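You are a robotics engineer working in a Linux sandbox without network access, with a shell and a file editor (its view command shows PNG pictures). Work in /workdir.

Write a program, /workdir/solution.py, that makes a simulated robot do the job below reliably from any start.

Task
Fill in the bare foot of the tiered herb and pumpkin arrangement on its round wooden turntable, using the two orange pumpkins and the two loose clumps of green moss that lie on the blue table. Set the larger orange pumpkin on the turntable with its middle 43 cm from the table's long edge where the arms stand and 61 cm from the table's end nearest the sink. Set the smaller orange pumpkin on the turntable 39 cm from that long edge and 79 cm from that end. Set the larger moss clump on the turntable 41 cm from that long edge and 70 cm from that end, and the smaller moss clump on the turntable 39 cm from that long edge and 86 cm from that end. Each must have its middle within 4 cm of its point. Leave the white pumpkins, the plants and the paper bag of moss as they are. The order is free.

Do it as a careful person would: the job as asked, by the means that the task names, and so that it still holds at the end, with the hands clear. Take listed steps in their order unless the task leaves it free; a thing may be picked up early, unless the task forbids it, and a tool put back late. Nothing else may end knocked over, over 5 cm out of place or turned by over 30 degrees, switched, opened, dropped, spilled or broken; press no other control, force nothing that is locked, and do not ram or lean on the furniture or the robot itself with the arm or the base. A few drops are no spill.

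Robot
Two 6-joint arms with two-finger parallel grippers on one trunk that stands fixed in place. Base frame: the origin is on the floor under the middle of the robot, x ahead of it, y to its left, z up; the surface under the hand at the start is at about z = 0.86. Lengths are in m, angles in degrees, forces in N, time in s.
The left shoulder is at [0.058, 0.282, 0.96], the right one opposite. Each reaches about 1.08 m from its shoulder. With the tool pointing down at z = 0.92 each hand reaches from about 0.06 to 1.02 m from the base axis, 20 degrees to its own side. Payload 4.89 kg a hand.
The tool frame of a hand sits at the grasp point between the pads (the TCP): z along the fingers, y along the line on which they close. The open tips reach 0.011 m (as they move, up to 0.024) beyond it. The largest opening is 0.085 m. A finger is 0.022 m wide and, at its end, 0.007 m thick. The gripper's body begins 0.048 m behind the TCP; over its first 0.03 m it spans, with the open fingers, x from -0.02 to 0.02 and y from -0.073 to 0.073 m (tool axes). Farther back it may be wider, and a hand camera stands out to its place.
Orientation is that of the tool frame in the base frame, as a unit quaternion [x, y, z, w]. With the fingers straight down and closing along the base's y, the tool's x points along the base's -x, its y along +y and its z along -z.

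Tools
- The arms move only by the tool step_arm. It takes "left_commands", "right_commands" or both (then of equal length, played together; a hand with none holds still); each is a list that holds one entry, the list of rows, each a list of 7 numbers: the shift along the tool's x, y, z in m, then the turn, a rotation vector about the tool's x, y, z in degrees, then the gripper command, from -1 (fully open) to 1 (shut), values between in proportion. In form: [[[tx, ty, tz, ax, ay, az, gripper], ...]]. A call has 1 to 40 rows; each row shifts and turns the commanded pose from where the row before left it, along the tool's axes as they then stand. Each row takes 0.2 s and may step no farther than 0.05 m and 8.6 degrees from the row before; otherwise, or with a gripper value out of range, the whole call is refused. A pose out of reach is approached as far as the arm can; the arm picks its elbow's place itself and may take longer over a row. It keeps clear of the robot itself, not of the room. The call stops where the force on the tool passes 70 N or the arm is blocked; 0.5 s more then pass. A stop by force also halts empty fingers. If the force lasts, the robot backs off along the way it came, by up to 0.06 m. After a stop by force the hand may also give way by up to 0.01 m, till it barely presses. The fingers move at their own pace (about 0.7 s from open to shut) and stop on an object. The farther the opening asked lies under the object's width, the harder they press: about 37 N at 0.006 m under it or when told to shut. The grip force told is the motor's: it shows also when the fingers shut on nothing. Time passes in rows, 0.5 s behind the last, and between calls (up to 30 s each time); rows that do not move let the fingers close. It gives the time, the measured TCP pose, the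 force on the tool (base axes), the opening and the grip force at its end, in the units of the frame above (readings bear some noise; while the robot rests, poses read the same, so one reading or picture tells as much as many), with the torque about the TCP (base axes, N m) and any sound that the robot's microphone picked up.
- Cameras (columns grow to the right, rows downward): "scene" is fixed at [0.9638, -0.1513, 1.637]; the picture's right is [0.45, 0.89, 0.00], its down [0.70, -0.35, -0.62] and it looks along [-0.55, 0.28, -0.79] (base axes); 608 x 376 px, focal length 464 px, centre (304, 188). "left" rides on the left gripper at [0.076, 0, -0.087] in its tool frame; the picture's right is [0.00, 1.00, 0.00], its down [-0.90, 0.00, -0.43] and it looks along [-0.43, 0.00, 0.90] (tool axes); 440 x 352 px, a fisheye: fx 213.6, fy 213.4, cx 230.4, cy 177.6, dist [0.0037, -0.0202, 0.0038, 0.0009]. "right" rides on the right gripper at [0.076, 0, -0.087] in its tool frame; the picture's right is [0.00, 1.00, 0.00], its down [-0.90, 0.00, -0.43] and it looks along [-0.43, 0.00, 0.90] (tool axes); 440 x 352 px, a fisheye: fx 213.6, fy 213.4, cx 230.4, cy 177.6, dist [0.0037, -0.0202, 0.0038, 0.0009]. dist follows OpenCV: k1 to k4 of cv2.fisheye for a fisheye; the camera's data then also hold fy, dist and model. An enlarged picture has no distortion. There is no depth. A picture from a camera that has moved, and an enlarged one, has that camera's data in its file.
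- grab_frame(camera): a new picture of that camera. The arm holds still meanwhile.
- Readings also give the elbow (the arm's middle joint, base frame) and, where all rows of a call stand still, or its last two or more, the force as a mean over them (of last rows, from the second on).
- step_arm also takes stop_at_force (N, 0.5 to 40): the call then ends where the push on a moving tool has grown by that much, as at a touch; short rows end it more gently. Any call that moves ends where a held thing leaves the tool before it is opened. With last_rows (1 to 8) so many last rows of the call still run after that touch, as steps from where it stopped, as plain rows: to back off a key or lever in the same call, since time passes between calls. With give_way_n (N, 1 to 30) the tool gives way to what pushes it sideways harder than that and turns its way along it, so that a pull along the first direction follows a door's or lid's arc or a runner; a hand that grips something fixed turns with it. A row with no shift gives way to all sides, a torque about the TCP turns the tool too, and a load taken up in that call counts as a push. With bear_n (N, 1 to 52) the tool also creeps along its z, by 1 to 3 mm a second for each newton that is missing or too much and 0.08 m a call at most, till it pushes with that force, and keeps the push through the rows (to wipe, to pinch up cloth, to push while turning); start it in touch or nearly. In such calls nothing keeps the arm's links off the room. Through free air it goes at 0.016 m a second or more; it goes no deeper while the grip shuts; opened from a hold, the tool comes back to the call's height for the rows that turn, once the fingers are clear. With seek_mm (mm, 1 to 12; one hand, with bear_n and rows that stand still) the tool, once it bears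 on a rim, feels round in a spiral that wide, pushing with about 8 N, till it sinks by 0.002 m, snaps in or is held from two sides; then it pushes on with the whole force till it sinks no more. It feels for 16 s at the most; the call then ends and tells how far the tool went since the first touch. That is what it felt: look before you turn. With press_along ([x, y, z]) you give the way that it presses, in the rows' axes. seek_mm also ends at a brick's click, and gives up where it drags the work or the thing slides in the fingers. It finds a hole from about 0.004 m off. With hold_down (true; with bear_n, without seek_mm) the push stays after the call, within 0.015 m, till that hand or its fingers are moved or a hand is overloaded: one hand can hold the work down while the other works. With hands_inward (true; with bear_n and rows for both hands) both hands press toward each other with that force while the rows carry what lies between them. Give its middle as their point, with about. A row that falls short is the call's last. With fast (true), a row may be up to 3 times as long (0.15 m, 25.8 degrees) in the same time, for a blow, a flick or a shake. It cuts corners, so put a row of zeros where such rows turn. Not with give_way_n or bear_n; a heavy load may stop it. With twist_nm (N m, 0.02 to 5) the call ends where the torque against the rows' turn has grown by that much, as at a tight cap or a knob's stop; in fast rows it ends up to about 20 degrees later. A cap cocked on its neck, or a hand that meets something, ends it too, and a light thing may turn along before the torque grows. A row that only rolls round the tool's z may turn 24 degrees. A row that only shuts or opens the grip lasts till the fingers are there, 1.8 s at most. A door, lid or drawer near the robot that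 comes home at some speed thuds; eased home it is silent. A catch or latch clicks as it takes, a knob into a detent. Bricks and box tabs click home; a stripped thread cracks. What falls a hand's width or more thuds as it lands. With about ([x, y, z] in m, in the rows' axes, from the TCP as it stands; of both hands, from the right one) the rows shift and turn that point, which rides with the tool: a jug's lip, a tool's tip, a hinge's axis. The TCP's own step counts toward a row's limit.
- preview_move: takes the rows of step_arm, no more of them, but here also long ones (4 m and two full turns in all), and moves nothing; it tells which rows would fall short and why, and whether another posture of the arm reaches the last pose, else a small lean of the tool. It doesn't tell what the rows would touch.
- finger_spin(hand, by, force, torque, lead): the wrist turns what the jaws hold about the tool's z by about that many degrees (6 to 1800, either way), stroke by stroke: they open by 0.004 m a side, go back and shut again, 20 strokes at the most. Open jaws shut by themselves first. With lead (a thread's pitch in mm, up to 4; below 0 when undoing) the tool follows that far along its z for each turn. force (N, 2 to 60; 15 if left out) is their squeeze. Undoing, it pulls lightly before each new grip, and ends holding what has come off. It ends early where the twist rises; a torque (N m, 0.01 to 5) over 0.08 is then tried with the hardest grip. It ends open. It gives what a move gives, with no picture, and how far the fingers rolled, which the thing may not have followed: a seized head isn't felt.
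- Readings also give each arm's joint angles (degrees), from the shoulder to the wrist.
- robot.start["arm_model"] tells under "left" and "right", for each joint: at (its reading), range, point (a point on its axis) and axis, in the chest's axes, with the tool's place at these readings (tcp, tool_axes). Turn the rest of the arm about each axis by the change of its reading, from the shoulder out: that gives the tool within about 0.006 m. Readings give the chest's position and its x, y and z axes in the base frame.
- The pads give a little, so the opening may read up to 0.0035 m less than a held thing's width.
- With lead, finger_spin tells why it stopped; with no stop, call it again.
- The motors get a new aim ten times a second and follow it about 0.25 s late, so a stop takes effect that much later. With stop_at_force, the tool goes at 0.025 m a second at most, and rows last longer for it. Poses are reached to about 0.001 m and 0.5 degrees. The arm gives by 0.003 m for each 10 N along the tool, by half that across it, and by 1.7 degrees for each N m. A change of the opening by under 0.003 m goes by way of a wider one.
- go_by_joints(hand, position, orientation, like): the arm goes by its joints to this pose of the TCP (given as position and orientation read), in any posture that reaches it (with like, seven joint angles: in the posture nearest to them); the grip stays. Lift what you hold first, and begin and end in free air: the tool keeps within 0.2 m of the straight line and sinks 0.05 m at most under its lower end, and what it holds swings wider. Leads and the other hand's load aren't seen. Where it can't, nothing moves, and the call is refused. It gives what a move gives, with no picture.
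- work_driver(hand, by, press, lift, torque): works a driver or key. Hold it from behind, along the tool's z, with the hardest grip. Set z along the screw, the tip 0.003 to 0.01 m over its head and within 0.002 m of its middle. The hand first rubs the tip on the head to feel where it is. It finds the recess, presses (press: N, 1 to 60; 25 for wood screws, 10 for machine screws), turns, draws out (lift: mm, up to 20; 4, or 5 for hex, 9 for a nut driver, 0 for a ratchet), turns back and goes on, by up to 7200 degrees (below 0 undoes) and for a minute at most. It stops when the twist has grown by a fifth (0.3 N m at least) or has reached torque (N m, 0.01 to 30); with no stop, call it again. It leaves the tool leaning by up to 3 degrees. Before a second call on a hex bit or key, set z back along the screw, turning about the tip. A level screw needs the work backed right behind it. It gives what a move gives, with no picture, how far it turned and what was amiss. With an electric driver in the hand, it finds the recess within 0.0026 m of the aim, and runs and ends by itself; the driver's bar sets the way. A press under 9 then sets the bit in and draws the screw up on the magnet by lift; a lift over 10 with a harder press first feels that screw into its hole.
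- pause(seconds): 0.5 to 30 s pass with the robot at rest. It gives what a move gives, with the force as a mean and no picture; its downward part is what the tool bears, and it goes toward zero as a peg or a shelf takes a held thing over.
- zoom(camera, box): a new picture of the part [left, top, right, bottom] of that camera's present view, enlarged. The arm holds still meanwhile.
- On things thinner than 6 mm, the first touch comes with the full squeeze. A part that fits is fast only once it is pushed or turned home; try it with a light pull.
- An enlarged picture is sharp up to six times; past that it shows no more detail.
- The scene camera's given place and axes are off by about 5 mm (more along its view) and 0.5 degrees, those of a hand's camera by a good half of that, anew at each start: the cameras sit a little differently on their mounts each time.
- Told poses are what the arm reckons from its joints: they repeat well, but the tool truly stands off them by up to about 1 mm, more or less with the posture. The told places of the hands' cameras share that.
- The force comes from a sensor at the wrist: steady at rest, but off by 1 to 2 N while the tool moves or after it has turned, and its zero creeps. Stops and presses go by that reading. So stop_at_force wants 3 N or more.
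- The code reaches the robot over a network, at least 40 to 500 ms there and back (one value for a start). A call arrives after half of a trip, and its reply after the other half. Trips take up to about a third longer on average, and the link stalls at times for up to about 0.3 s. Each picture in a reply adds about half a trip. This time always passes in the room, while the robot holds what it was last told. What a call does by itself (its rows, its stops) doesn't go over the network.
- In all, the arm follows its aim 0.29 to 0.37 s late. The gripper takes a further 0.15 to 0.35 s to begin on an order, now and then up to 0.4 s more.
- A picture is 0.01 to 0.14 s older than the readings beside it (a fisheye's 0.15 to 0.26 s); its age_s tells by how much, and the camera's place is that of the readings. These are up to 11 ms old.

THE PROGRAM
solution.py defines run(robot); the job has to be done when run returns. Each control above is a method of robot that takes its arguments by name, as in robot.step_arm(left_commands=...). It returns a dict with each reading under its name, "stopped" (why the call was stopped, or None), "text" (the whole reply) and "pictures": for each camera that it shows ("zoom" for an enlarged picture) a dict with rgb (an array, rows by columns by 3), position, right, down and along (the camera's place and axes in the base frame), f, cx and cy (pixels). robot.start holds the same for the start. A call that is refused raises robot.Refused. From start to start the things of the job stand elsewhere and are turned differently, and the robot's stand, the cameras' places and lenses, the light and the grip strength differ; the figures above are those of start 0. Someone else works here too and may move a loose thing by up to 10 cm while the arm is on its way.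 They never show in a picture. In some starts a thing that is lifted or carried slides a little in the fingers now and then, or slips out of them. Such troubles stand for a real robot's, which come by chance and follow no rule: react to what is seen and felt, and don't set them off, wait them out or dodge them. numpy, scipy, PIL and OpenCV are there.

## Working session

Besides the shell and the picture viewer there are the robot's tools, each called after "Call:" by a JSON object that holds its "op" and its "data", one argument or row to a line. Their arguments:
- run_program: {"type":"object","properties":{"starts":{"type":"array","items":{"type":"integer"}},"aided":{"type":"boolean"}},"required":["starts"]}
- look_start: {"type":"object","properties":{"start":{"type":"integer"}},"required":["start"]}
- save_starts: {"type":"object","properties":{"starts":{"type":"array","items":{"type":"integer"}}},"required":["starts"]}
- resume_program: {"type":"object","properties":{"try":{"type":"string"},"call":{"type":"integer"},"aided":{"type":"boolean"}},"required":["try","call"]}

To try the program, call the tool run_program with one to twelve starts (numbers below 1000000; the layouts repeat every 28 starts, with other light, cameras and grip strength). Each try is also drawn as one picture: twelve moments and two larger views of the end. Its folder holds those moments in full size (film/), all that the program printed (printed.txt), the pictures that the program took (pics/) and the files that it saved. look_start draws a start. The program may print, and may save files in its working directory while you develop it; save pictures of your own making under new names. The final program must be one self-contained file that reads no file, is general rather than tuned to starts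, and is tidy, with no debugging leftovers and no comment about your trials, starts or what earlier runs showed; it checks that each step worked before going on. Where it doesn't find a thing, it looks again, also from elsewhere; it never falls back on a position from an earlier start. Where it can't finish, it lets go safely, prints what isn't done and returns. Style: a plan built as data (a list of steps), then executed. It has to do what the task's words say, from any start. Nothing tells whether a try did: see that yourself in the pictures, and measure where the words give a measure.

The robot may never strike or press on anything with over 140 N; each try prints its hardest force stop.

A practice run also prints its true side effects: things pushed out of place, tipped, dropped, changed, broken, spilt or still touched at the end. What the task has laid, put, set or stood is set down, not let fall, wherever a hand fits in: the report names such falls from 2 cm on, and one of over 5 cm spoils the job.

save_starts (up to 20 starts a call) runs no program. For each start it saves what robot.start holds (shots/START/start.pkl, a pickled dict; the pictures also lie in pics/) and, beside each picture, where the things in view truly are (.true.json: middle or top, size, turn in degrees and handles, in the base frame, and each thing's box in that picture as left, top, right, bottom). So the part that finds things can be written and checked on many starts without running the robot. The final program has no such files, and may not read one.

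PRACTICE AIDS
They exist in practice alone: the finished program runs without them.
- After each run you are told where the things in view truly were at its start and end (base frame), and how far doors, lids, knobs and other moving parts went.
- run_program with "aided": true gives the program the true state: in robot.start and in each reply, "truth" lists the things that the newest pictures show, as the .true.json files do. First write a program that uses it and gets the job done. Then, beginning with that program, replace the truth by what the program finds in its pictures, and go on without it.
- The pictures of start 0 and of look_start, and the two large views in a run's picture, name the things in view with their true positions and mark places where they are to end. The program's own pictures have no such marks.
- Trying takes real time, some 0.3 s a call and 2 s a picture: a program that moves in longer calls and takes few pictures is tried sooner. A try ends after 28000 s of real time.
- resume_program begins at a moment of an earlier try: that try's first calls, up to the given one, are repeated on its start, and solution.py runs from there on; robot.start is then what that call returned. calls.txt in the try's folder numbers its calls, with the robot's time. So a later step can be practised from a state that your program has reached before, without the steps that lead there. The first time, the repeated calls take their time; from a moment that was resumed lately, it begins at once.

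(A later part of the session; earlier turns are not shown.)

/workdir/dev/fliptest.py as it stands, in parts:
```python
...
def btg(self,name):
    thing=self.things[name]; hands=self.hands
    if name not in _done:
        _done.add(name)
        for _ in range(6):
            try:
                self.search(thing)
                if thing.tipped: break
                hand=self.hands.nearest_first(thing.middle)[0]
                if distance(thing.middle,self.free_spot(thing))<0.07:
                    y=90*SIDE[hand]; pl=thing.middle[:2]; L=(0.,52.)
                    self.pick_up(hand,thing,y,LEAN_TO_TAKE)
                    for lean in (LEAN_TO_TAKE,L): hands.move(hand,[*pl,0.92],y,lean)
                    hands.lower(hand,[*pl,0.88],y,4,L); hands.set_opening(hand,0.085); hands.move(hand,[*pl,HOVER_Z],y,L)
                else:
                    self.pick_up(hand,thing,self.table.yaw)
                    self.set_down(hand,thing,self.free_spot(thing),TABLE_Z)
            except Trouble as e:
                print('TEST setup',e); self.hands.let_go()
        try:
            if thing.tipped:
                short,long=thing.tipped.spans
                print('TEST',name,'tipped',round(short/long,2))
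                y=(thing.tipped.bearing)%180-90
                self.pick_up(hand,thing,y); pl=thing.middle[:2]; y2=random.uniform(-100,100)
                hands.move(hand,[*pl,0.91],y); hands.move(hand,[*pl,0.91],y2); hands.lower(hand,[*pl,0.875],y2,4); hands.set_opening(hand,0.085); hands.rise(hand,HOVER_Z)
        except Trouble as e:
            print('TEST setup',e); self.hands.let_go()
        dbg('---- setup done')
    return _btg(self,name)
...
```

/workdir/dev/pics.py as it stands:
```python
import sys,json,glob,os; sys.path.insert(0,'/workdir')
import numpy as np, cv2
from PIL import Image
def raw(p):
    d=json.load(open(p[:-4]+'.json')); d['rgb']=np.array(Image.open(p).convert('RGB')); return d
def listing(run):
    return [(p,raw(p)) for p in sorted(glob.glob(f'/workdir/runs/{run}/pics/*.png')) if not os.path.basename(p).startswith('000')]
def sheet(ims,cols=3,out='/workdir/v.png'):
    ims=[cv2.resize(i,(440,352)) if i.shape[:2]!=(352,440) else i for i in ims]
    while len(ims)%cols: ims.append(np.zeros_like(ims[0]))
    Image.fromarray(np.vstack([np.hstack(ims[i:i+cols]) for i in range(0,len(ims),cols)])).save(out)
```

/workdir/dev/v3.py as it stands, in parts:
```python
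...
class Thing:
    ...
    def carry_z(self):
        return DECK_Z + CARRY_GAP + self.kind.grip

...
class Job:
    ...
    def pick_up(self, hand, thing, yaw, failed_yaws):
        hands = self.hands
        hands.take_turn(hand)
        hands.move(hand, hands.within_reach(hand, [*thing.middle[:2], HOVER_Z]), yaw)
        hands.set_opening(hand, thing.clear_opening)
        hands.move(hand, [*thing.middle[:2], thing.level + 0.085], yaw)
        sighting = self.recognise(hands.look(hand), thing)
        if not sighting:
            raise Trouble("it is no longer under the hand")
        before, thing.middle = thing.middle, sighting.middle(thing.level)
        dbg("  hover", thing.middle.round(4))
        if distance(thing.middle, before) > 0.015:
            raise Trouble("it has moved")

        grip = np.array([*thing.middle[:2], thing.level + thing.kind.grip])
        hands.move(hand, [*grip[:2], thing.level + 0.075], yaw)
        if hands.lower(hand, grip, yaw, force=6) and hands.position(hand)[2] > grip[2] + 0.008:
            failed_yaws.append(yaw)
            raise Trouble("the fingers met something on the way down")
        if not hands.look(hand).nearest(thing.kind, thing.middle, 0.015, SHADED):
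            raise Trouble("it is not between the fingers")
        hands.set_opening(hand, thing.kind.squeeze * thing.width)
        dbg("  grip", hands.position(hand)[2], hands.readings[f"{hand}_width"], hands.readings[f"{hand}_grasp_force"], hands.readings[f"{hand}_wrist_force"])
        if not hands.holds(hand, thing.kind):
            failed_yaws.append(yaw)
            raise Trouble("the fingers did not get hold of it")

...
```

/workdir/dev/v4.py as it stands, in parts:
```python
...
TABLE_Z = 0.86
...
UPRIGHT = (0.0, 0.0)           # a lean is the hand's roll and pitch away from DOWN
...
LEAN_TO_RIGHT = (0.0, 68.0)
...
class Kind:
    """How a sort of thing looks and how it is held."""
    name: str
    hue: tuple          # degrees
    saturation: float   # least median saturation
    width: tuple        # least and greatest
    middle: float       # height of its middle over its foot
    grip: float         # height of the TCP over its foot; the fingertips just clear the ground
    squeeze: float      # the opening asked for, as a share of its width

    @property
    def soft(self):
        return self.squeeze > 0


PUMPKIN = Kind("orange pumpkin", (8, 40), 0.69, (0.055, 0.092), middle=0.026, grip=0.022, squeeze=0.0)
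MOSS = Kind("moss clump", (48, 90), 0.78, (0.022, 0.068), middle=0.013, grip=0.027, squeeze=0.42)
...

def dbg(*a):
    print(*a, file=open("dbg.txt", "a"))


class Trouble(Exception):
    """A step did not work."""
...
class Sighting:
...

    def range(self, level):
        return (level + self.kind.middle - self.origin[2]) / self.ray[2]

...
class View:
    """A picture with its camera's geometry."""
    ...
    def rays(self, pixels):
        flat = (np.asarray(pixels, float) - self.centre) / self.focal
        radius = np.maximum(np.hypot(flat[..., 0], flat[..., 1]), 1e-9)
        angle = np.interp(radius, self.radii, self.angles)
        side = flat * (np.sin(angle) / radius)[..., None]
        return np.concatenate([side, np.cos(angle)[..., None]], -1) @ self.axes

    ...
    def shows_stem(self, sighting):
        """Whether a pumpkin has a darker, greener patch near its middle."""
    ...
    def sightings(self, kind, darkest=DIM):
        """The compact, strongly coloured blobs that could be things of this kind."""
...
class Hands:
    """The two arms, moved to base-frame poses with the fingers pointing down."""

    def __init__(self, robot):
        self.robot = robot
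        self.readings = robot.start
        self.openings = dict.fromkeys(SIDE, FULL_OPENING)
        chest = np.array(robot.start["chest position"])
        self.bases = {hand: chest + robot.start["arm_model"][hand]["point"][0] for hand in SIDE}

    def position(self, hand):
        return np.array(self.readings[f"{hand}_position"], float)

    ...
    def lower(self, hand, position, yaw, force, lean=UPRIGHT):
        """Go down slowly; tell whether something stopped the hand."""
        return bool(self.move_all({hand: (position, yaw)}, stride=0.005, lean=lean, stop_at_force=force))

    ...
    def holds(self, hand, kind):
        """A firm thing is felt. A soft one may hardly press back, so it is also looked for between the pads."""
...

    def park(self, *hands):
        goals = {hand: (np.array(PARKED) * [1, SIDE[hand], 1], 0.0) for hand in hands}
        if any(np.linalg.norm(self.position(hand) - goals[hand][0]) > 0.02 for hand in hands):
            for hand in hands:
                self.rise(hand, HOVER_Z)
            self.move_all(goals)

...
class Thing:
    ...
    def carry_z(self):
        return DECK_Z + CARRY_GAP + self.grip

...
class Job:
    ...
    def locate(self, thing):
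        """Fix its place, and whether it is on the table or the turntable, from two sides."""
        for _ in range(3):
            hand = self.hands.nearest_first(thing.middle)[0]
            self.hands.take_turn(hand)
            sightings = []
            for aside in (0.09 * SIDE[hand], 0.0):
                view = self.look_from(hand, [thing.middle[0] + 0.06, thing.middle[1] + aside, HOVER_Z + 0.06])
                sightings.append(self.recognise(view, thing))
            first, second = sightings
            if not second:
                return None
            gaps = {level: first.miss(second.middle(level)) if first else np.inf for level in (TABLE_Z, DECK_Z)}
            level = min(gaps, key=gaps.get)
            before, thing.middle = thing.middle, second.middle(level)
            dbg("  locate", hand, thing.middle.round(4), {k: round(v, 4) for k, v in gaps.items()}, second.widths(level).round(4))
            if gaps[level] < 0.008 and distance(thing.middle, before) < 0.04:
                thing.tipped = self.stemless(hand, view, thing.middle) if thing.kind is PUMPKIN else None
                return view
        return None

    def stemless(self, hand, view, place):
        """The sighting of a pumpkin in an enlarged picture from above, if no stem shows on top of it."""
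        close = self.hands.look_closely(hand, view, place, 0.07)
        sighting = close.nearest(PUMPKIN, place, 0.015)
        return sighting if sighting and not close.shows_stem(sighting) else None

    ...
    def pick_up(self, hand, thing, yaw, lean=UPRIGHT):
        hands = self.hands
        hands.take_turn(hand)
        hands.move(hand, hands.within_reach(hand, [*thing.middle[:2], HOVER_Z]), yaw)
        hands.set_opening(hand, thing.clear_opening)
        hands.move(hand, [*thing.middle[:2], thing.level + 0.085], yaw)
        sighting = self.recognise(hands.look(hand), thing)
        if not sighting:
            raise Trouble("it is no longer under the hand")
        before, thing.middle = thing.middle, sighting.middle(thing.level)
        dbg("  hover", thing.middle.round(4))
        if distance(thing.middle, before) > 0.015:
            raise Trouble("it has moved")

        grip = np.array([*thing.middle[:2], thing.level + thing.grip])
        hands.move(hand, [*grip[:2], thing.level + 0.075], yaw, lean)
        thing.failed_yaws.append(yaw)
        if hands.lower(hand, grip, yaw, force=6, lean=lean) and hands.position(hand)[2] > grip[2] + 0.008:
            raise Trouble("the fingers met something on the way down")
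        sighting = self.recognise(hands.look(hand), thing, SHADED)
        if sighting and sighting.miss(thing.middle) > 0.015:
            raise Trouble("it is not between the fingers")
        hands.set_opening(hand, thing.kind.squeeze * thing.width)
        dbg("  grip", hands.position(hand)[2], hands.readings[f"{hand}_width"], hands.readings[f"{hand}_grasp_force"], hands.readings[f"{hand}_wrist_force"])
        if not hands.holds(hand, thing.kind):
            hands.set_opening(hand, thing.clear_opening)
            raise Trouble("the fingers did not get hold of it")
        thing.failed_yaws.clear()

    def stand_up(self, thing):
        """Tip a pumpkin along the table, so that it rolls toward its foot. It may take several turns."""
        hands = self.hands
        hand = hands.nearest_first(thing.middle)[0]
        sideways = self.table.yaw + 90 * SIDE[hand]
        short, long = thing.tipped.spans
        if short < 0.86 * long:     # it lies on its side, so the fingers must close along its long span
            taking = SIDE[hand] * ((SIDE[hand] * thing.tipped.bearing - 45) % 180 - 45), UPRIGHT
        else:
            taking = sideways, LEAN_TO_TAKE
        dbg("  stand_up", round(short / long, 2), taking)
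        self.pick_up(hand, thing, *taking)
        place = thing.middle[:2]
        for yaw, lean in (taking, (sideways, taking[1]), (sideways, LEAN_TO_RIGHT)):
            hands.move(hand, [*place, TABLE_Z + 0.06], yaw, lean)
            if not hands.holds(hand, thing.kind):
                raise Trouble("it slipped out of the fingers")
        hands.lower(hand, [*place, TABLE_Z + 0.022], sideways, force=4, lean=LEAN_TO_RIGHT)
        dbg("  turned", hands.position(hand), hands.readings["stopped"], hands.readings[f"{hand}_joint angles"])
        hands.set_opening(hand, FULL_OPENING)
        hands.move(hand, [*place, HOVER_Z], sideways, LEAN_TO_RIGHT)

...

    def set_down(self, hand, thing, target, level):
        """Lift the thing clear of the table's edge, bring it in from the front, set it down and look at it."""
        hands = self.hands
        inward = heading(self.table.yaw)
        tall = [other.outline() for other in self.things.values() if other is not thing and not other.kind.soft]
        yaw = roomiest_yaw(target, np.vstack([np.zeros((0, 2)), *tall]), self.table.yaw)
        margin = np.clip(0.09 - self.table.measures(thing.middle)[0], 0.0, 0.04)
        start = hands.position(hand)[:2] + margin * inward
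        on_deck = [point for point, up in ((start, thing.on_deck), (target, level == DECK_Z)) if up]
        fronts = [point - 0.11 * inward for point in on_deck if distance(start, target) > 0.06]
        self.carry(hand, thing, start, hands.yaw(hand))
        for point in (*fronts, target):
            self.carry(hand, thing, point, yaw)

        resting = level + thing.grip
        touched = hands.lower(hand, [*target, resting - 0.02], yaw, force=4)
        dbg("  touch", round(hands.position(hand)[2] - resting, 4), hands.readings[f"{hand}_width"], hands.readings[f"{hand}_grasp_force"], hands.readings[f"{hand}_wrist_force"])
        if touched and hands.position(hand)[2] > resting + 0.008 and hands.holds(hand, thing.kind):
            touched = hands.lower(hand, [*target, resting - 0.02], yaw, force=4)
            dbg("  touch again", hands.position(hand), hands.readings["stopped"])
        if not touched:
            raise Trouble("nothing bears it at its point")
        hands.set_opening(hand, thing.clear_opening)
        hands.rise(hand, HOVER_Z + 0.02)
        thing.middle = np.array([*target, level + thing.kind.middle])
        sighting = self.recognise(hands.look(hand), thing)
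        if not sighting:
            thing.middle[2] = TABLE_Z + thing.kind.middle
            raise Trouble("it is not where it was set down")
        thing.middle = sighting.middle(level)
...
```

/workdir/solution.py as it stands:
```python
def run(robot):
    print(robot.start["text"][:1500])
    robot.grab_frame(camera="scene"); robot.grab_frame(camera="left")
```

```bash
cd /workdir && python3 - <<'E'
p='dev/v4.py'; s=open(p).read()
def rep(a,b,n=1):
    global s
    assert s.count(a)==n,(a,s.count(a))
    s=s.replace(a,b)
rep('''    @property
    def grip(self):
        """A tipped pumpkin stands taller, so it is held higher up."""
        return self.kind.grip + (0.007 if self.tipped else 0.0)

''','')
rep('CARRY_GAP + self.grip','CARRY_GAP + self.kind.grip')
rep('thing.level + thing.grip','thing.level + thing.kind.grip')
rep('''        hands.lower(hand, [*place, TABLE_Z + 0.022], sideways, force=4, lean=LEAN_TO_RIGHT)
''','''        self.touch_down(hand, thing, [*place, TABLE_Z + thing.width / 2], sideways, LEAN_TO_RIGHT)
''')
a=s.index('        resting = level + thing.grip'); b=s.index('            raise Trouble("nothing bears it at its point")')
s=s[:a]+'''        if not self.touch_down(hand, thing, [*target, level + thing.kind.grip], yaw):
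'''+s[b:]
rep('''    def set_down(self''','''    def touch_down(self, hand, thing, resting, yaw, lean=UPRIGHT):
        """Lower a held thing to where it should rest, going on after an early stop; tell whether it is borne."""
        hands = self.hands
        for _ in range(2):
            touched = hands.lower(hand, [*resting[:2], resting[2] - 0.02], yaw, force=4, lean=lean)
            dbg("  touch", round(hands.position(hand)[2] - resting[2], 4), hands.readings[f"{hand}_width"], hands.readings[f"{hand}_grasp_force"], hands.readings[f"{hand}_wrist_force"])
            if hands.position(hand)[2] < resting[2] + 0.008 or not hands.holds(hand, thing.kind):
                break
        return touched

    def set_down(self''')
open(p,'w').write(s)
E
sed -i 's/hands.lower(hand,\[\*pl,0.875\]/hands.lower(hand,[*pl,0.87]/' dev/fliptest.py
cat dev/v4.py dev/fliptest.py > solution.py; sed -n '/# ------------------------------------------------------------ moving things/,/# ------------------------------------------------------------ running/p' dev/v4.py | grep -v "dbg("
```

```text
    # ------------------------------------------------------------ moving things

    def bring_to_goal(self, name):
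        """Move a thing to its goal, beginning anew after a setback; tell whether it got there."""
        thing = self.things[name]
        for _ in range(ATTEMPTS):
            try:
                view = self.search(thing)
                if thing.tipped and distance(thing.middle, self.free_spot(thing)) < 0.07:
                    self.stand_up(thing)
                elif not thing.near_goal(AIM):
                    hand, target, level = self.route(thing)
                    yaw = roomiest_yaw(thing.middle, clutter_around(view, thing), self.table.yaw, thing.failed_yaws)
                    self.pick_up(hand, thing, yaw)
                    self.set_down(hand, thing, target, level)
                if thing.near_goal(AIM):
                    break
            except self.setbacks as setback:
                print(f"The {name}: {setback}.")
                self.hands.let_go()
                if thing.lost:
                    break
        return thing.near_goal(TOLERANCE)

    def free_spot(self, thing):
        """The place on the table in front of the arms that is farthest from the other things."""
        spots = [self.table.point(0.15, from_end) for from_end in np.arange(0.3, 1.0, 0.04)]
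        spots = [spot for spot in spots if len(self.hands.reaching(spot, thing.carry_z)) == 2]
        if not spots:
            raise Trouble("no free spot is within reach")
        others = [other.middle for other in self.things.values() if other is not thing]
        return max(spots, key=lambda spot: min(distance(spot, other) for other in others))

    def route(self, thing):
        """Which hand takes the thing, and where to: its goal, or a spot to stand it up or to change hands."""
        takers, setters = (self.hands.reaching(point, thing.carry_z) for point in (thing.middle, thing.goal))
        if not (takers and setters):
            raise Trouble("it or its point is out of reach")
        for hand in takers:
            if hand in setters and not thing.tipped:
                return hand, thing.goal, DECK_Z
        return takers[0], self.free_spot(thing), TABLE_Z

    def pick_up(self, hand, thing, yaw, lean=UPRIGHT):
        hands = self.hands
        hands.take_turn(hand)
        hands.move(hand, hands.within_reach(hand, [*thing.middle[:2], HOVER_Z]), yaw)
        hands.set_opening(hand, thing.clear_opening)
        hands.move(hand, [*thing.middle[:2], thing.level + 0.085], yaw)
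        sighting = self.recognise(hands.look(hand), thing)
        if not sighting:
            raise Trouble("it is no longer under the hand")
        before, thing.middle = thing.middle, sighting.middle(thing.level)
        if distance(thing.middle, before) > 0.015:
            raise Trouble("it has moved")

        grip = np.array([*thing.middle[:2], thing.level + thing.kind.grip])
        hands.move(hand, [*grip[:2], thing.level + 0.075], yaw, lean)
        thing.failed_yaws.append(yaw)
        if hands.lower(hand, grip, yaw, force=6, lean=lean) and hands.position(hand)[2] > grip[2] + 0.008:
            raise Trouble("the fingers met something on the way down")
        sighting = self.recognise(hands.look(hand), thing, SHADED)
        if sighting and sighting.miss(thing.middle) > 0.015:
            raise Trouble("it is not between the fingers")
        hands.set_opening(hand, thing.kind.squeeze * thing.width)
        if not hands.holds(hand, thing.kind):
            hands.set_opening(hand, thing.clear_opening)
            raise Trouble("the fingers did not get hold of it")
        thing.failed_yaws.clear()

    def stand_up(self, thing):
        """Tip a pumpkin along the table, so that it rolls toward its foot. It may take several turns."""
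        hands = self.hands
        hand = hands.nearest_first(thing.middle)[0]
        sideways = self.table.yaw + 90 * SIDE[hand]
        short, long = thing.tipped.spans
        if short < 0.86 * long:     # it lies on its side, so the fingers must close along its long span
            taking = SIDE[hand] * ((SIDE[hand] * thing.tipped.bearing - 45) % 180 - 45), UPRIGHT
        else:
            taking = sideways, LEAN_TO_TAKE
        self.pick_up(hand, thing, *taking)
        place = thing.middle[:2]
        for yaw, lean in (taking, (sideways, taking[1]), (sideways, LEAN_TO_RIGHT)):
            hands.move(hand, [*place, TABLE_Z + 0.06], yaw, lean)
            if not hands.holds(hand, thing.kind):
                raise Trouble("it slipped out of the fingers")
        self.touch_down(hand, thing, [*place, TABLE_Z + thing.width / 2], sideways, LEAN_TO_RIGHT)
        hands.set_opening(hand, FULL_OPENING)
        hands.move(hand, [*place, HOVER_Z], sideways, LEAN_TO_RIGHT)

    def carry(self, hand, thing, point, yaw):
        """Move a held thing over a point, keeping track of where it would land."""
        hands = self.hands
        position = [*point, thing.carry_z]
        hands.move_all({hand: (position, yaw)}, stride=0.025)
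        thing.middle = np.array([*hands.position(hand)[:2], TABLE_Z + thing.kind.middle])
        if not hands.holds(hand, thing.kind):
            raise Trouble("it slipped out of the fingers")
        hands.check_arrival(hand, position)

    def touch_down(self, hand, thing, resting, yaw, lean=UPRIGHT):
        """Lower a held thing to where it should rest, going on after an early stop; tell whether it is borne."""
        hands = self.hands
        for _ in range(2):
            touched = hands.lower(hand, [*resting[:2], resting[2] - 0.02], yaw, force=4, lean=lean)
            if hands.position(hand)[2] < resting[2] + 0.008 or not hands.holds(hand, thing.kind):
                break
        return touched

    def set_down(self, hand, thing, target, level):
        """Lift the thing clear of the table's edge, bring it in from the front, set it down and look at it."""
        hands = self.hands
        inward = heading(self.table.yaw)
        tall = [other.outline() for other in self.things.values() if other is not thing and not other.kind.soft]
        yaw = roomiest_yaw(target, np.vstack([np.zeros((0, 2)), *tall]), self.table.yaw)
        margin = np.clip(0.09 - self.table.measures(thing.middle)[0], 0.0, 0.04)
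        start = hands.position(hand)[:2] + margin * inward
        on_deck = [point for point, up in ((start, thing.on_deck), (target, level == DECK_Z)) if up]
        fronts = [point - 0.11 * inward for point in on_deck if distance(start, target) > 0.06]
        self.carry(hand, thing, start, hands.yaw(hand))
        for point in (*fronts, target):
            self.carry(hand, thing, point, yaw)

        if not self.touch_down(hand, thing, [*target, level + thing.kind.grip], yaw):
            raise Trouble("nothing bears it at its point")
        hands.set_opening(hand, thing.clear_opening)
        hands.rise(hand, HOVER_Z + 0.02)
        thing.middle = np.array([*target, level + thing.kind.middle])
        sighting = self.recognise(hands.look(hand), thing)
        if not sighting:
            thing.middle[2] = TABLE_Z + thing.kind.middle
            raise Trouble("it is not where it was set down")
        thing.middle = sighting.middle(level)

    # ------------------------------------------------------------ running the plan
```

Call:
{"op": "run_program", "data": {
  "starts": [157,158,166]
}}

```text
start 157: the program ran to its end; ended at 414 s after 314 calls; force stops 0; side effects: none; picture: runs/022_start157/film.png
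truly, at the start (base frame, m): mini pumpkin middle [0.41, 0.035, 0.891], turned -90.0 degrees; turntable front top [0.675, 0.17, 0.91], turned -90.0 degrees; mini pumpkin middle [0.345, 0.218, 0.888], turned -32.0 degrees; moss clump middle [0.569, -0.16, 0.874]; moss clump middle [0.479, 0.45, 0.87]; sage sprig middle [0.836, 0.364, 1.16], turned to -0.1 degrees (shut 0.0, open 80.0); wire vine sprig middle [0.813, 0.311, 1.029], turned to 0.0 degrees (shut 0.0, open 80.0); wire vine sprig middle [0.791, 0.213, 1.017], turned to 0.0 degrees (shut 0.0, open 80.0); wire vine sprig middle [0.849, 0.296, 1.124], turned to 0.0 degrees (shut 0.0, open 80.0); wire vine sprig middle [0.776, 0.297, 0.962], turned to 0.0 degrees (shut 0.0, open 80.0); wire vine sprig middle [0.822, 0.314, 1.032], turned to 0.0 degrees (shut 0.0, open 80.0); marjoram sprig middle [0.859, 0.339, 1.174], turned to -0.0 degrees (shut 0.0, open 80.0); wire vine sprig middle [0.823, 0.219, 1.062], turned to 0.0 degrees (shut 0.0, open 80.0); wire vine sprig middle [0.855, 0.285, 1.13], turned to -0.0 degrees (shut 0.0, open 80.0); wire vine sprig middle [0.827, 0.309, 1.028], turned to -0.0 degrees (shut 0.0, open 80.0); wire vine sprig middle [0.855, 0.289, 1.107], turned to -0.0 degrees (shut 0.0, open 80.0)
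truly, at the end (base frame, m): mini pumpkin middle [0.701, 0.046, 0.941], turned -103.0 degrees; turntable front top [0.675, 0.17, 0.91], turned -90.0 degrees; mini pumpkin middle [0.661, 0.225, 0.938], turned -16.0 degrees; moss clump middle [0.569, -0.16, 0.874]; moss clump middle [0.487, 0.457, 0.87]; ball of twine middle [0.63, 0.72, 0.895], turned -90.0 degrees; mini pumpkin middle [0.611, -0.46, 0.893], turned -166.0 degrees
truly, parts that move: sage sprig turns from 0 (shut) to 80 (open) degrees: -0.1 at the start, -0.1 to -0.1 on the way, -0.1 at the end; wire vine sprig turns from 0 (shut) to 80 (open) degrees: 0 at the start, 0 to 0 on the way, 0 at the end; wire vine sprig turns from 0 (shut) to 80 (open) degrees: 0 at the start, 0 to 0 on the way, 0 at the end; wire vine sprig turns from 0 (shut) to 80 (open) degrees: 0 at the start, 0 to 0 on the way, 0 at the end; wire vine sprig turns from 0 (shut) to 80 (open) degrees: 0 at the start, 0 to 0 on the way, 0 at the end; wire vine sprig turns from 0 (shut) to 80 (open) degrees: 0 at the start, 0 to 0 on the way, 0 at the end; marjoram sprig turns from 0 (shut) to 80 (open) degrees: -0 at the start, -0 to -0 on the way, -0 at the end; wire vine sprig turns from 0 (shut) to 80 (open) degrees: 0 at the start, 0 to 0 on the way, 0 at the end
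TEST setup the right hand did not get through (stopped in row 12 (right hand): the held thing left the tool; the commanded pose is now the measured one)
TEST setup the right hand did not get through (stopped in row 12 (right hand): the held thing left the tool; the commanded pose is now the measured one)
TEST larger orange pumpkin tipped 0.95
The larger orange pumpkin: it slipped out of the fingers.
TEST smaller orange pumpkin tipped 0.94
Done: the larger orange pumpkin is 0.3 cm from its point.
Done: the smaller orange pumpkin is 0.8 cm from its point.

start 158: the program ran to its end; ended at 419 s after 291 calls; force stops 0; side effects: none; picture: runs/022_start158/film.png
truly, at the start (base frame, m): mini pumpkin middle [0.397, -0.185, 0.891], turned 176.0 degrees; turntable front top [0.625, 0.12, 0.91], turned -90.0 degrees; mini pumpkin middle [0.26, 0.226, 0.888], turned -107.0 degrees; moss clump middle [0.519, -0.21, 0.874]; moss clump middle [0.429, 0.4, 0.87]; wire vine sprig middle [0.726, 0.247, 0.962], turned to 0.0 degrees (shut 0.0, open 80.0); wire vine sprig middle [0.763, 0.261, 1.029], turned to 0.0 degrees (shut 0.0, open 80.0); wire vine sprig middle [0.741, 0.163, 1.017], turned to 0.0 degrees (shut 0.0, open 80.0); wire vine sprig middle [0.772, 0.264, 1.032], turned to 0.0 degrees (shut 0.0, open 80.0); wire vine sprig middle [0.777, 0.259, 1.028], turned to -0.0 degrees (shut 0.0, open 80.0); wire vine sprig middle [0.774, 0.272, 1.01], turned to 0.0 degrees (shut 0.0, open 80.0); wire vine sprig middle [0.773, 0.169, 1.062], turned to 0.0 degrees (shut 0.0, open 80.0); sage sprig middle [0.786, 0.314, 1.16], turned to -0.1 degrees (shut 0.0, open 80.0); wire vine sprig middle [0.772, 0.25, 0.998], turned to 0.0 degrees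 (shut 0.0, open 80.0); mini pumpkin middle [0.729, 0.196, 0.942], turned -82.0 degrees; wire vine sprig middle [0.77, 0.163, 1.042], turned to 0.0 degrees (shut 0.0, open 80.0)
truly, at the end (base frame, m): mini pumpkin middle [0.65, -0.004, 0.941], turned 180.0 degrees; turntable front top [0.625, 0.12, 0.91], turned -90.0 degrees; mini pumpkin middle [0.61, 0.178, 0.938], turned 55.0 degrees; moss clump middle [0.519, -0.21, 0.874]; moss clump middle [0.429, 0.401, 0.87]; mini pumpkin middle [0.561, -0.51, 0.893], turned -166.0 degrees; ball of twine middle [0.58, 0.67, 0.895], turned -90.0 degrees; oregano cutting middle [0.571, 0.82, 0.868], turned -90.0 degrees
truly, parts that move: wire vine sprig turns from 0 (shut) to 80 (open) degrees: 0 at the start, 0 to 0 on the way, 0 at the end; wire vine sprig turns from 0 (shut) to 80 (open) degrees: 0 at the start, 0 to 0 on the way, 0 at the end; wire vine sprig turns from 0 (shut) to 80 (open) degrees: 0 at the start, 0 to 0 on the way, 0 at the end; wire vine sprig turns from 0 (shut) to 80 (open) degrees: 0 at the start, 0 to 0 on the way, 0 at the end; wire vine sprig turns from 0 (shut) to 80 (open) degrees: -0 at the start, -0 to -0 on the way, -0 at the end; wire vine sprig turns from 0 (shut) to 80 (open) degrees: 0 at the start, 0 to 0 on the way, 0 at the end; wire vine sprig turns from 0 (shut) to 80 (open) degrees: 0 at the start, 0 to 0 on the way, 0 at the end; sage sprig turns from 0 (shut) to 80 (open) degrees: -0.1 at the start, -0.1 to -0.1 on the way, -0.1 at the end
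TEST setup it slipped out of the fingers
TEST setup it has moved
TEST smaller orange pumpkin tipped 0.69
Done: the larger orange pumpkin is 0.2 cm from its point.
Done: the smaller orange pumpkin is 0.0 cm from its point.

start 166: the program ran to its end; ended at 334 s after 203 calls; force stops 0; side effects: none; picture: runs/022_start166/film.png
truly, at the start (base frame, m): mini pumpkin middle [0.481, -0.019, 0.891], turned -90.0 degrees; turntable front top [0.675, 0.12, 0.91], turned -90.0 degrees; mini pumpkin middle [0.306, 0.17, 0.888], turned -50.0 degrees; moss clump middle [0.569, -0.21, 0.874]; moss clump middle [0.479, 0.4, 0.87]; sage sprig middle [0.836, 0.314, 1.16], turned to -0.1 degrees (shut 0.0, open 80.0); nursery pot middle [0.733, 0.467, 0.906], turned -178.0 degrees; oregano sprig middle [0.879, 0.376, 1.093], turned to -0.1 degrees (shut 0.0, open 80.0); oregano sprig middle [0.86, 0.358, 1.052], turned to 0.0 degrees (shut 0.0, open 80.0); wire vine sprig middle [0.85, 0.287, 1.086], turned to 0.0 degrees (shut 0.0, open 80.0); oregano sprig middle [0.858, 0.372, 1.036], turned to 0.0 degrees (shut 0.0, open 80.0); oregano sprig middle [0.855, 0.386, 1.022], turned to -0.0 degrees (shut 0.0, open 80.0); wire vine sprig middle [0.813, 0.261, 1.029], turned to 0.0 degrees (shut 0.0, open 80.0); oregano sprig middle [0.881, 0.393, 1.058], turned to -0.0 degrees (shut 0.0, open 80.0); oregano sprig middle [0.87, 0.378, 1.04], turned to 0.0 degrees (shut 0.0, open 80.0); oregano sprig middle [0.884, 0.422, 1.057], turned to -0.1 degrees (shut 0.0, open 80.0)
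truly, at the end (base frame, m): mini pumpkin middle [0.696, 0.003, 0.941], turned 91.0 degrees; turntable front top [0.675, 0.12, 0.91], turned -90.0 degrees; mini pumpkin middle [0.661, 0.181, 0.938], turned 131.0 degrees; moss clump middle [0.569, -0.21, 0.874]; moss clump middle [0.479, 0.401, 0.87]; mini pumpkin middle [0.611, -0.51, 0.893], turned -166.0 degrees; ball of twine middle [0.63, 0.67, 0.895], turned -90.0 degrees
truly, parts that move: sage sprig turns from 0 (shut) to 80 (open) degrees: -0.1 at the start, -0.1 to -0.1 on the way, -0.1 at the end; oregano sprig turns from 0 (shut) to 80 (open) degrees: -0.1 at the start, -0.1 to 0 on the way, 0 at the end; wire vine sprig turns from 0 (shut) to 80 (open) degrees: 0 at the start, 0 to 0 on the way, 0 at the end; oregano sprig turns from 0 (shut) to 80 (open) degrees: 0 at the start, 0 to 0 on the way, 0 at the end; oregano sprig turns from 0 (shut) to 80 (open) degrees: -0 at the start, -0 to -0 on the way, 0 at the end; wire vine sprig turns from 0 (shut) to 80 (open) degrees: 0 at the start, 0 to 0 on the way, 0 at the end; oregano sprig turns from 0 (shut) to 80 (open) degrees: -0 at the start, -0 to -0 on the way, -0 at the end; oregano sprig turns from 0 (shut) to 80 (open) degrees: 0 at the start, 0 to 0 on the way, 0 at the end
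TEST larger orange pumpkin tipped 0.76
TEST smaller orange pumpkin tipped 0.64
Done: the larger orange pumpkin is 0.5 cm from its point.
Done: the smaller orange pumpkin is 0.2 cm from its point.
```

```bash
cd /workdir && for s in 157 158; do echo == $s; grep -E "stem|touch|setup|grip|stand|locate" runs/022_start$s/dbg.txt | sed 's/np.float64//; s/{.*}//' | cut -c1-44 | tr '\n' '|' | tr -s ' ' | cut -c1-2300; echo; done
```

```text
== 157
 locate left [0.4099 0.0296 0.886 ] [0.069| stem 0.097| grip 0.8824 0.0713 41.4 [-0.2, -0.2, -0.3]| touch 0.0003 0.0713 42.2 [0.5, -0.4, 0.7]| locate right [ 0.4201 -0.2674 0.886 ] [0| stem 0.091| grip 0.8825 0.0724 42.0 [-0.4, -0.8, 3.6]| locate right [ 0.4032 -0.3173 0.886 ] [0| locate right [ 0.4037 -0.3176 0.886 ] [0| stem 0.092| grip 0.882 0.0715 41.4 [0.1, 0.3, 0.3]| locate right [ 0.4435 -0.3727 0.886 ] [0| locate right [ 0.4436 -0.3723 0.886 ] [0| stem 0.0| grip 0.8818 0.0736 41.7 [-0.2, -0.2, 0.0]|---- setup done| locate right [ 0.4447 -0.3722 0.886 ] [0| stem 0.0| grip 0.8827 0.0713 42.4 [-0.5, 0.2, 2.1]| touch 0.0518 0.0 33.7 [-0.1, 0.1, -0.2]| locate right [ 0.4628 -0.2649 0.886 ] [0| stem 0.001| stand_up 0.97 ((-90.05332090117265), (0.0,| grip 0.8821 0.0713 41.1 [-0.1, 0.5, 0.7]| touch 0.002 0.0713 41.1 [0.2, -0.1, 0.8]| locate right [ 0.4575 -0.2759 0.886 ] [0| stem 0.034| stand_up 0.82 (-57.71438613299327, (0.0, 0| grip 0.883 0.0732 41.8 [0.9, 2.5, 4.3]| locate right [ 0.4661 -0.2382 0.886 ] [0| locate right [ 0.4658 -0.2383 0.886 ] [0| stem 0.001| stand_up 0.96 ((-90.05332090117265), (0.0,| grip 0.8821 0.0728 41.8 [0.2, 0.0, 0.0]| touch 0.0002 0.0724 40.7 [-0.1, 0.0, 1.6]| locate right [ 0.4753 -0.279 0.886 ] [0| locate right [ 0.475 -0.2777 0.886 ] [0| stem 0.092| grip 0.8823 0.0708 41.9 [-0.2, 0.1, 0.2]| touch 0.0005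 0.0708 41.4 [0.5, -0.2, 0.4]| locate left [0.3455 0.2131 0.886 ] [0.067| stem 0.127| grip 0.8824 0.0715 41.6 [-0.4, 0.7, 2.3]| touch 0.0005 0.0715 41.8 [-0.4, 0.4, 1.1]| locate left [0.4245 0.3716 0.886 ] [0.067| stem 0.124| grip 0.8819 0.0724 41.7 [-0.3, 0.2, 2.9]| locate left [0.4261 0.4113 0.886 ] [0.068| stem 0.007| grip 0.8826 0.0724 41.6 [-0.1, 0.5, 2.8]|---- setup done| locate left [0.4301 0.4101 0.886 ] [0.067| stem 0.007| stand_up 0.93 ((89.94667909882735), (0.0, | grip 0.8823 0.0724 42.2 [0.4, 1.3, -0.3]| touch 0.0025 0.0724 41.4 [1.2, 0.3, 1.7]| locate left [0.4418 0.4145 0.886 ] [0.049| stem 0.0| stand_up 0.64 (108.13816554172286, (0.0, 0| grip 0.8837 0.0741 42.4 [0.6, -0.4, 2.5]| touch -0.0179 0.0741 40.4 [0.0, -0.4, 0.5]| locate left [0.4425 0.4409 0.886 ] [0.067| stem 0.126| grip 0.8821 0.0696 41.9 [-0.7, -0.1, 1.9]| touch 0.0003 0.0696 41.5 [-0.4, 1.0, 1.6]|

== 158
 locate right [ 0.3916 -0.1841 0.886 ] [0| stem 0.094| grip 0.8816 0.0723 34.8 [0.2, -0.5, 0.3]| locate right [ 0.3941 -0.1798 0.886 ] [0| stem 0.098| grip 0.8828 0.072 34.5 [-0.4, -0.6, 2.4]| touch 0.0007 0.072 35.2 [0.6, -0.2, 0.2]| locate right [ 0.3643 -0.3121 0.886 ] [0| stem 0.095| locate right [ 0.4168 -0.2565 0.886 ] [0| stem 0.094| grip 0.8823 0.0717 34.6 [-0.9, -0.5, 2.6]| touch 0.0002 0.0717 34.6 [0.2, -0.1, 0.4]| locate right [ 0.366 -0.3117 0.886 ] [0| stem 0.094| grip 0.8822 0.0707 34.8 [0.1, 0.2, 0.0]| locate right [ 0.3569 -0.2614 0.886 ] [0| locate right [ 0.3575 -0.2623 0.886 ] [0| stem 0.093| grip 0.8824 0.071 34.8 [0.2, 0.1, -0.1]|---- setup done| locate right [ 0.3463 -0.272 0.886 ] [0| stem 0.0| stand_up 0.77 (-88.12384354248752, (0.0, 0| grip 0.8846 0.071 34.8 [-1.0, 0.0, 3.1]| touch -0.0133 0.071 35.2 [0.5, 0.4, 1.6]| locate right [ 0.3483 -0.2775 0.886 ] [0| stem 0.001|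 stand_up 0.97 ((-90.2501400463755), (0.0, | grip 0.882 0.071 34.8 [0.3, -0.1, 0.0]| touch 0.0028 0.0707 33.2 [0.6, -0.5, 1.2]| locate right [ 0.3619 -0.2949 0.886 ] [0| stem 0.0| stand_up 0.75 (-91.3691891169519, (0.0, 0.| grip 0.8831 0.0707 34.4 [0.1, -0.5, 0.4]| touch -0.016 0.0707 34.3 [0.1, -0.2, 1.3]| locate right [ 0.359 -0.3213 0.886 ] [0| stem 0.098| grip 0.8829 0.0717 35.2 [-0.8, 0.6, 2.4]| touch 0.0007 0.0717 34.6 [0.2, 0.5, 0.1]| locate left [0.2578 0.2272 0.886 ] [0.069| stem 0.116| grip 0.8815 0.0742 35.0 [-0.4, 0.5, 2.6]| touch -0.0003 0.0742 34.5 [0.5, -0.2, 0.6]| locate left [0.3724 0.3683 0.886 ] [0.068| stem 0.114| grip 0.8814 0.0691 34.8 [0.3, -0.1, -0.2]| locate left [0.3613 0.3721 0.886 ] [0.052| stem 0.0| grip 0.885 0.0717 35.1 [-0.7, -0.4, 2.7]|---- setup done| locate left [0.3623 0.3711 0.886 ] [0.051| stem 0.0| stand_up 0.68 (-41.997003453291924, (0.0, | grip 0.8851 0.0717 34.7 [-0.5, -0.7, 2.6]| touch -0.0187 0.0717 34.0 [0.3, 0.3, 1.0]| locate left [0.3697 0.3896 0.886 ] [0.068| stem 0.12| grip 0.8827 0.073 34.6 [0.1, 0.4, -0.3]| touch 0.0018 0.073 34.2 [-0.2, 0.3, -1.3]|
```

```bash
cd /workdir && cat > dev/stem5.py <<'E'
import sys,glob,os; sys.path.insert(0,'/workdir'); sys.path.insert(0,'/workdir/dev')
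import numpy as np, cv2, json
from pics import *
import v4 as S
rows=[]
for run in sorted(os.listdir('runs')):
    if int(run[:3])<11: continue
    for p in sorted(glob.glob(f'runs/{run}/pics/*zoom*.png')):
        v=S.View(raw(p))
        for s in v.sightings(S.PUMPKIN):
            if s.ray[2]<-0.85 and s.whole:
                pixels=np.moveaxis(np.indices(v.hue.shape)[::-1],0,-1)
                disc=v.rays(pixels)@s.ray>np.cos(0.35*s.spans[0])
                hue,val=v.hue[disc],v.value[disc]
                rows.append((round(float(np.mean((hue>np.median(hue)+6)&(val<0.75*np.median(val)))),3),round(float(s.spans[0]/s.spans[1]),2),run[-3:],p))
rows.sort()
mid=[r for r in rows if r[0]>0.012][:6]
print(len(rows),[r[:3] for r in mid]); up=[r for r in rows if r[0]>0.05]
print('upright aspect',sorted(r[1] for r in up)[:8])
sheet([raw(r[3])['rgb'] for r in mid])
E
python3 dev/stem5.py
```

```text
200 [(0.013, 0.94, '152'), (0.013, 0.95, '152'), (0.014, 0.94, '152'), (0.034, 0.82, '157'), (0.074, 0.95, '152'), (0.074, 0.95, '152')]
upright aspect [0.95, 0.95, 0.95, 0.95, 0.95, 0.95, 0.95, 0.95]
```

View /workdir/v.png

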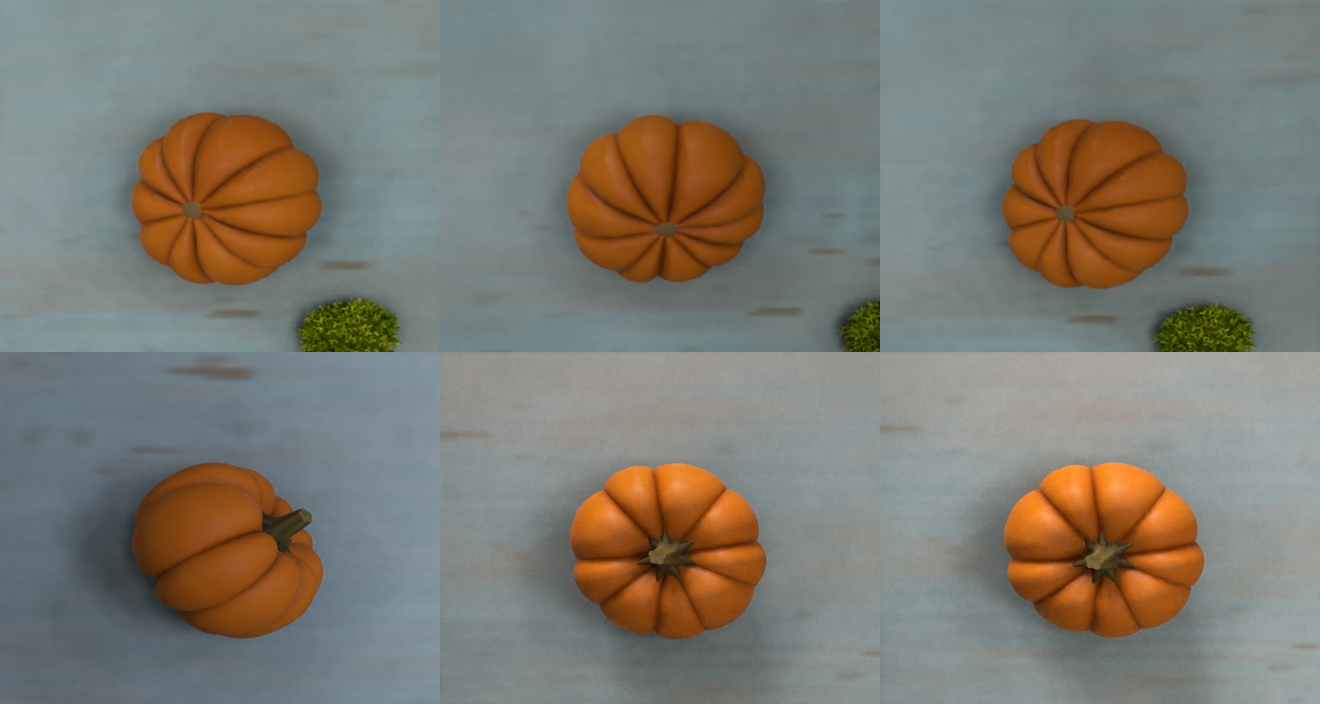

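```bash
cd /workdir && python3 - <<'E'
p='dev/v4.py'; s=open(p).read()
def rep(a,b,n=1):
    global s
    assert s.count(a)==n,(a,s.count(a))
    s=s.replace(a,b)
rep('''    def range(self, level):
''','''    @property
    def oblong(self):
        return self.spans[0] < 0.86 * self.spans[1]

    def range(self, level):
''')
rep('''    def stemless(self, hand, view, place):
        """The sighting of a pumpkin in an enlarged picture from above, if no stem shows on top of it."""
''','''    def seen_tipped(self, hand, view, place):
        """The sighting of a pumpkin in an enlarged picture from above, unless it is round with its stem on top."""
''')
rep('self.stemless(','self.seen_tipped(')
rep('return sighting if sighting and not close.shows_stem(sighting) else None','return sighting if sighting and (sighting.oblong or not close.shows_stem(sighting)) else None')
rep('''        short, long = thing.tipped.spans
        if short < 0.86 * long:     # it lies''','''        if thing.tipped.oblong:     # it lies''')
rep('round(short / long, 2)','round(thing.tipped.spans[0] / thing.tipped.spans[1], 2)')
open(p,'w').write(s)
E
cat > dev/strip.py <<'E'
import re,sys
s=open(sys.argv[1]).read()
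s=s.replace('''def dbg(*a):
    print(*a, file=open("dbg.txt", "a"))


''','')
s=''.join(l for l in s.splitlines(True) if not l.lstrip().startswith('dbg('))
assert 'dbg' not in s and 'open(' not in s
open('/workdir/solution.py','w').write(s)
E
python3 dev/strip.py dev/v4.py && python3 -c "import ast;ast.parse(open('solution.py').read())" && awk 'length>120{print FILENAME": "FNR": "length}' solution.py; wc -l solution.py; sed -n '1,40p' solution.py; sed -n '/^class Thing/,/^class Job/p' solution.py; sed -n '/    def locate/,/    def search/p' solution.py
```

```text
850 solution.py
"""Set two orange pumpkins and two moss clumps on the bare foot of the turntable.

The table's edges and the four things are found with the hand cameras. Each thing is
looked at again just before it is gripped, set down by touch and checked where it lies.
"""
from dataclasses import dataclass, field

import cv2
import numpy as np
from scipy.spatial.transform import Rotation

# ---------------------------------------------------------------- the room and the robot

TABLE_Z = 0.86
DECK_Z = TABLE_Z + 0.05        # top of the turntable
HOVER_Z = DECK_Z + 0.10        # an empty hand passes over all loose things
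CARRY_GAP = 0.03               # between a carried thing and the turntable
PLANTS_FROM_EDGE = 0.40        # looking hands stay this near to the table's long edge

SIDE = {"left": 1.0, "right": -1.0}
FULL_OPENING = 0.085
CAMERA_BACK = 0.076            # the hand camera rides this far behind the fingers
DOWN = Rotation.from_quat([0.0, 1.0, 0.0, 0.0])
UPRIGHT = (0.0, 0.0)           # a lean is the hand's roll and pitch away from DOWN
LEAN_TO_TAKE = (0.0, -38.0)    # from here to the next lean, the hand tips a pumpkin past its side
LEAN_TO_RIGHT = (0.0, 68.0)
PARKED = (0.33, 0.60, 1.15)    # y toward the hand's own side
LOOKOUTS = [                   # where both hands look from, until all is found
    {"left": (0.38, 0.36, 1.20), "right": (0.38, -0.36, 1.20)},
    {"left": (0.52, 0.55, 1.22), "right": (0.50, -0.08, 1.22)},
    {"left": (0.48, 0.10, 1.22), "right": (0.50, -0.55, 1.22)},
    {"left": (0.30, 0.22, 1.28), "right": (0.28, -0.62, 1.28)},
]
SIDE_VIEWS = [(0.05, 0.30), (-0.05, 0.38), (0.12, 0.28)]   # ahead of a thing and beside it
SIDE_VIEW_ROLL = 35.0

DIM, SHADED = 0.08, 0.02       # least brightness of a thing in the open and under the hand

ATTEMPTS = 10                  # for each thing
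AIM = 0.02                     # a thing farther than this from its point is set again
class Thing:
    kind: Kind
    middle: np.ndarray          # where it was last seen
    width: float
    goal: np.ndarray = None
    lost: bool = False
    tipped: Sighting = None     # how a pumpkin looks that does not stand on its foot
    failed_yaws: list = field(default_factory=list)

    @property
    def level(self):
        return self.middle[2] - self.kind.middle

    @property
    def on_deck(self):
        return abs(self.level - DECK_Z) < 0.01

    @property
    def clear_opening(self):
        return min(FULL_OPENING, self.width + 0.025)

    @property
    def carry_z(self):
        return DECK_Z + CARRY_GAP + self.kind.grip

    def near_goal(self, limit):
        if self.goal is None or self.lost or self.tipped:
            return False
        return self.on_deck and distance(self.middle, self.goal) < limit

    def outline(self):
        """Points that cover it, seen from above."""
        steps = np.arange(-self.width / 2, self.width / 2, 0.003)
        grid = np.stack(np.meshgrid(steps, steps), -1).reshape(-1, 2)
        return self.middle[:2] + grid[np.linalg.norm(grid, axis=1) < self.width / 2]


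class Job:
    def locate(self, thing):
        """Fix its place, and whether it is on the table or the turntable, from two sides."""
        for _ in range(3):
            hand = self.hands.nearest_first(thing.middle)[0]
            self.hands.take_turn(hand)
            sightings = []
            for aside in (0.09 * SIDE[hand], 0.0):
                view = self.look_from(hand, [thing.middle[0] + 0.06, thing.middle[1] + aside, HOVER_Z + 0.06])
                sightings.append(self.recognise(view, thing))
            first, second = sightings
            if not second:
                return None
            gaps = {level: first.miss(second.middle(level)) if first else np.inf for level in (TABLE_Z, DECK_Z)}
            level = min(gaps, key=gaps.get)
            before, thing.middle = thing.middle, second.middle(level)
            if gaps[level] < 0.008 and distance(thing.middle, before) < 0.04:
                thing.tipped = self.seen_tipped(hand, view, thing.middle) if thing.kind is PUMPKIN else None
                return view
        return None

    def seen_tipped(self, hand, view, place):
        """The sighting of a pumpkin in an enlarged picture from above, unless it is round with its stem on top."""
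        close = self.hands.look_closely(hand, view, place, 0.07)
        sighting = close.nearest(PUMPKIN, place, 0.015)
        return sighting if sighting and (sighting.oblong or not close.shows_stem(sighting)) else None

    def search(self, thing):
```

```bash
cd /workdir && python3 - <<'E'
p='dev/v4.py'; s=open(p).read()
def rep(a,b,n=1):
    global s
    assert s.count(a)==n,(a,s.count(a))
    s=s.replace(a,b)
rep('''            if hands.position(hand)[2] < resting[2] + 0.008 or not hands.holds(hand, thing.kind):
                break
''','''            if hands.position(hand)[2] < resting[2] + 0.008:
                break
            hands.check_hold(hand, thing.kind)
''')
rep('''            if not hands.holds(hand, thing.kind):
                raise Trouble("it slipped out of the fingers")
''','''            hands.check_hold(hand, thing.kind)
''')
rep('''        if not hands.holds(hand, thing.kind):
            raise Trouble("it slipped out of the fingers")
''','''        hands.check_hold(hand, thing.kind)
''')
rep('''    def park(self, *hands):
''','''    def check_hold(self, hand, kind):
        if not self.holds(hand, kind):
            raise Trouble("it slipped out of the fingers")

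    def park(self, *hands):
''')
rep('''        thing.failed_yaws.append(yaw)
''','''        thing.failed_yaws.append(yaw)   # until the grip holds
''')
rep('''    def pick_up(self, hand, thing, yaw, lean=UPRIGHT):
''','''    def pick_up(self, hand, thing, yaw, lean=UPRIGHT):
        """Come down over a thing, making sure on the way that it is still there, and grip it."""
''')
rep('''set down by touch and checked where it lies.
''','''set down by touch and checked where it lies.
What slips out of the fingers is looked for and, if it has tipped over, stood up again.
''')
rep('''"""The two arms, moved to base-frame poses with the fingers pointing down."""''','''"""The two arms, moved to base-frame poses with the fingers pointing down or leaning."""''')
open(p,'w').write(s)
E
python3 dev/strip.py dev/v4.py && python3 -c "import ast;ast.parse(open('solution.py').read())" && cp solution.py dev/final1.py && md5sum solution.py
cat > dev/score.py <<'E'
# usage: rows of: start tx ty  Px Py Pz  px py pz  Mx My Mz  mx my mz
import sys,numpy as np
for line in sys.stdin:
    v=[float(x) for x in line.split()]
    if not v: continue
    s,tx,ty=v[:3]; P=np.array(v[3:]).reshape(4,3)
    G=np.array([[tx+.02,ty-.12,.941],[tx-.02,ty+.06,.938],[tx,ty-.03,.924],[tx-.02,ty+.13,.920]])
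    print(int(s),'cm off',np.round(100*np.hypot(*(P-G)[:,:2].T),1),'dz mm',np.round(1000*(P-G)[:,2]))
E
```

```text
2873f03a9e76765beeba33a6643bc1a3  solution.py
```

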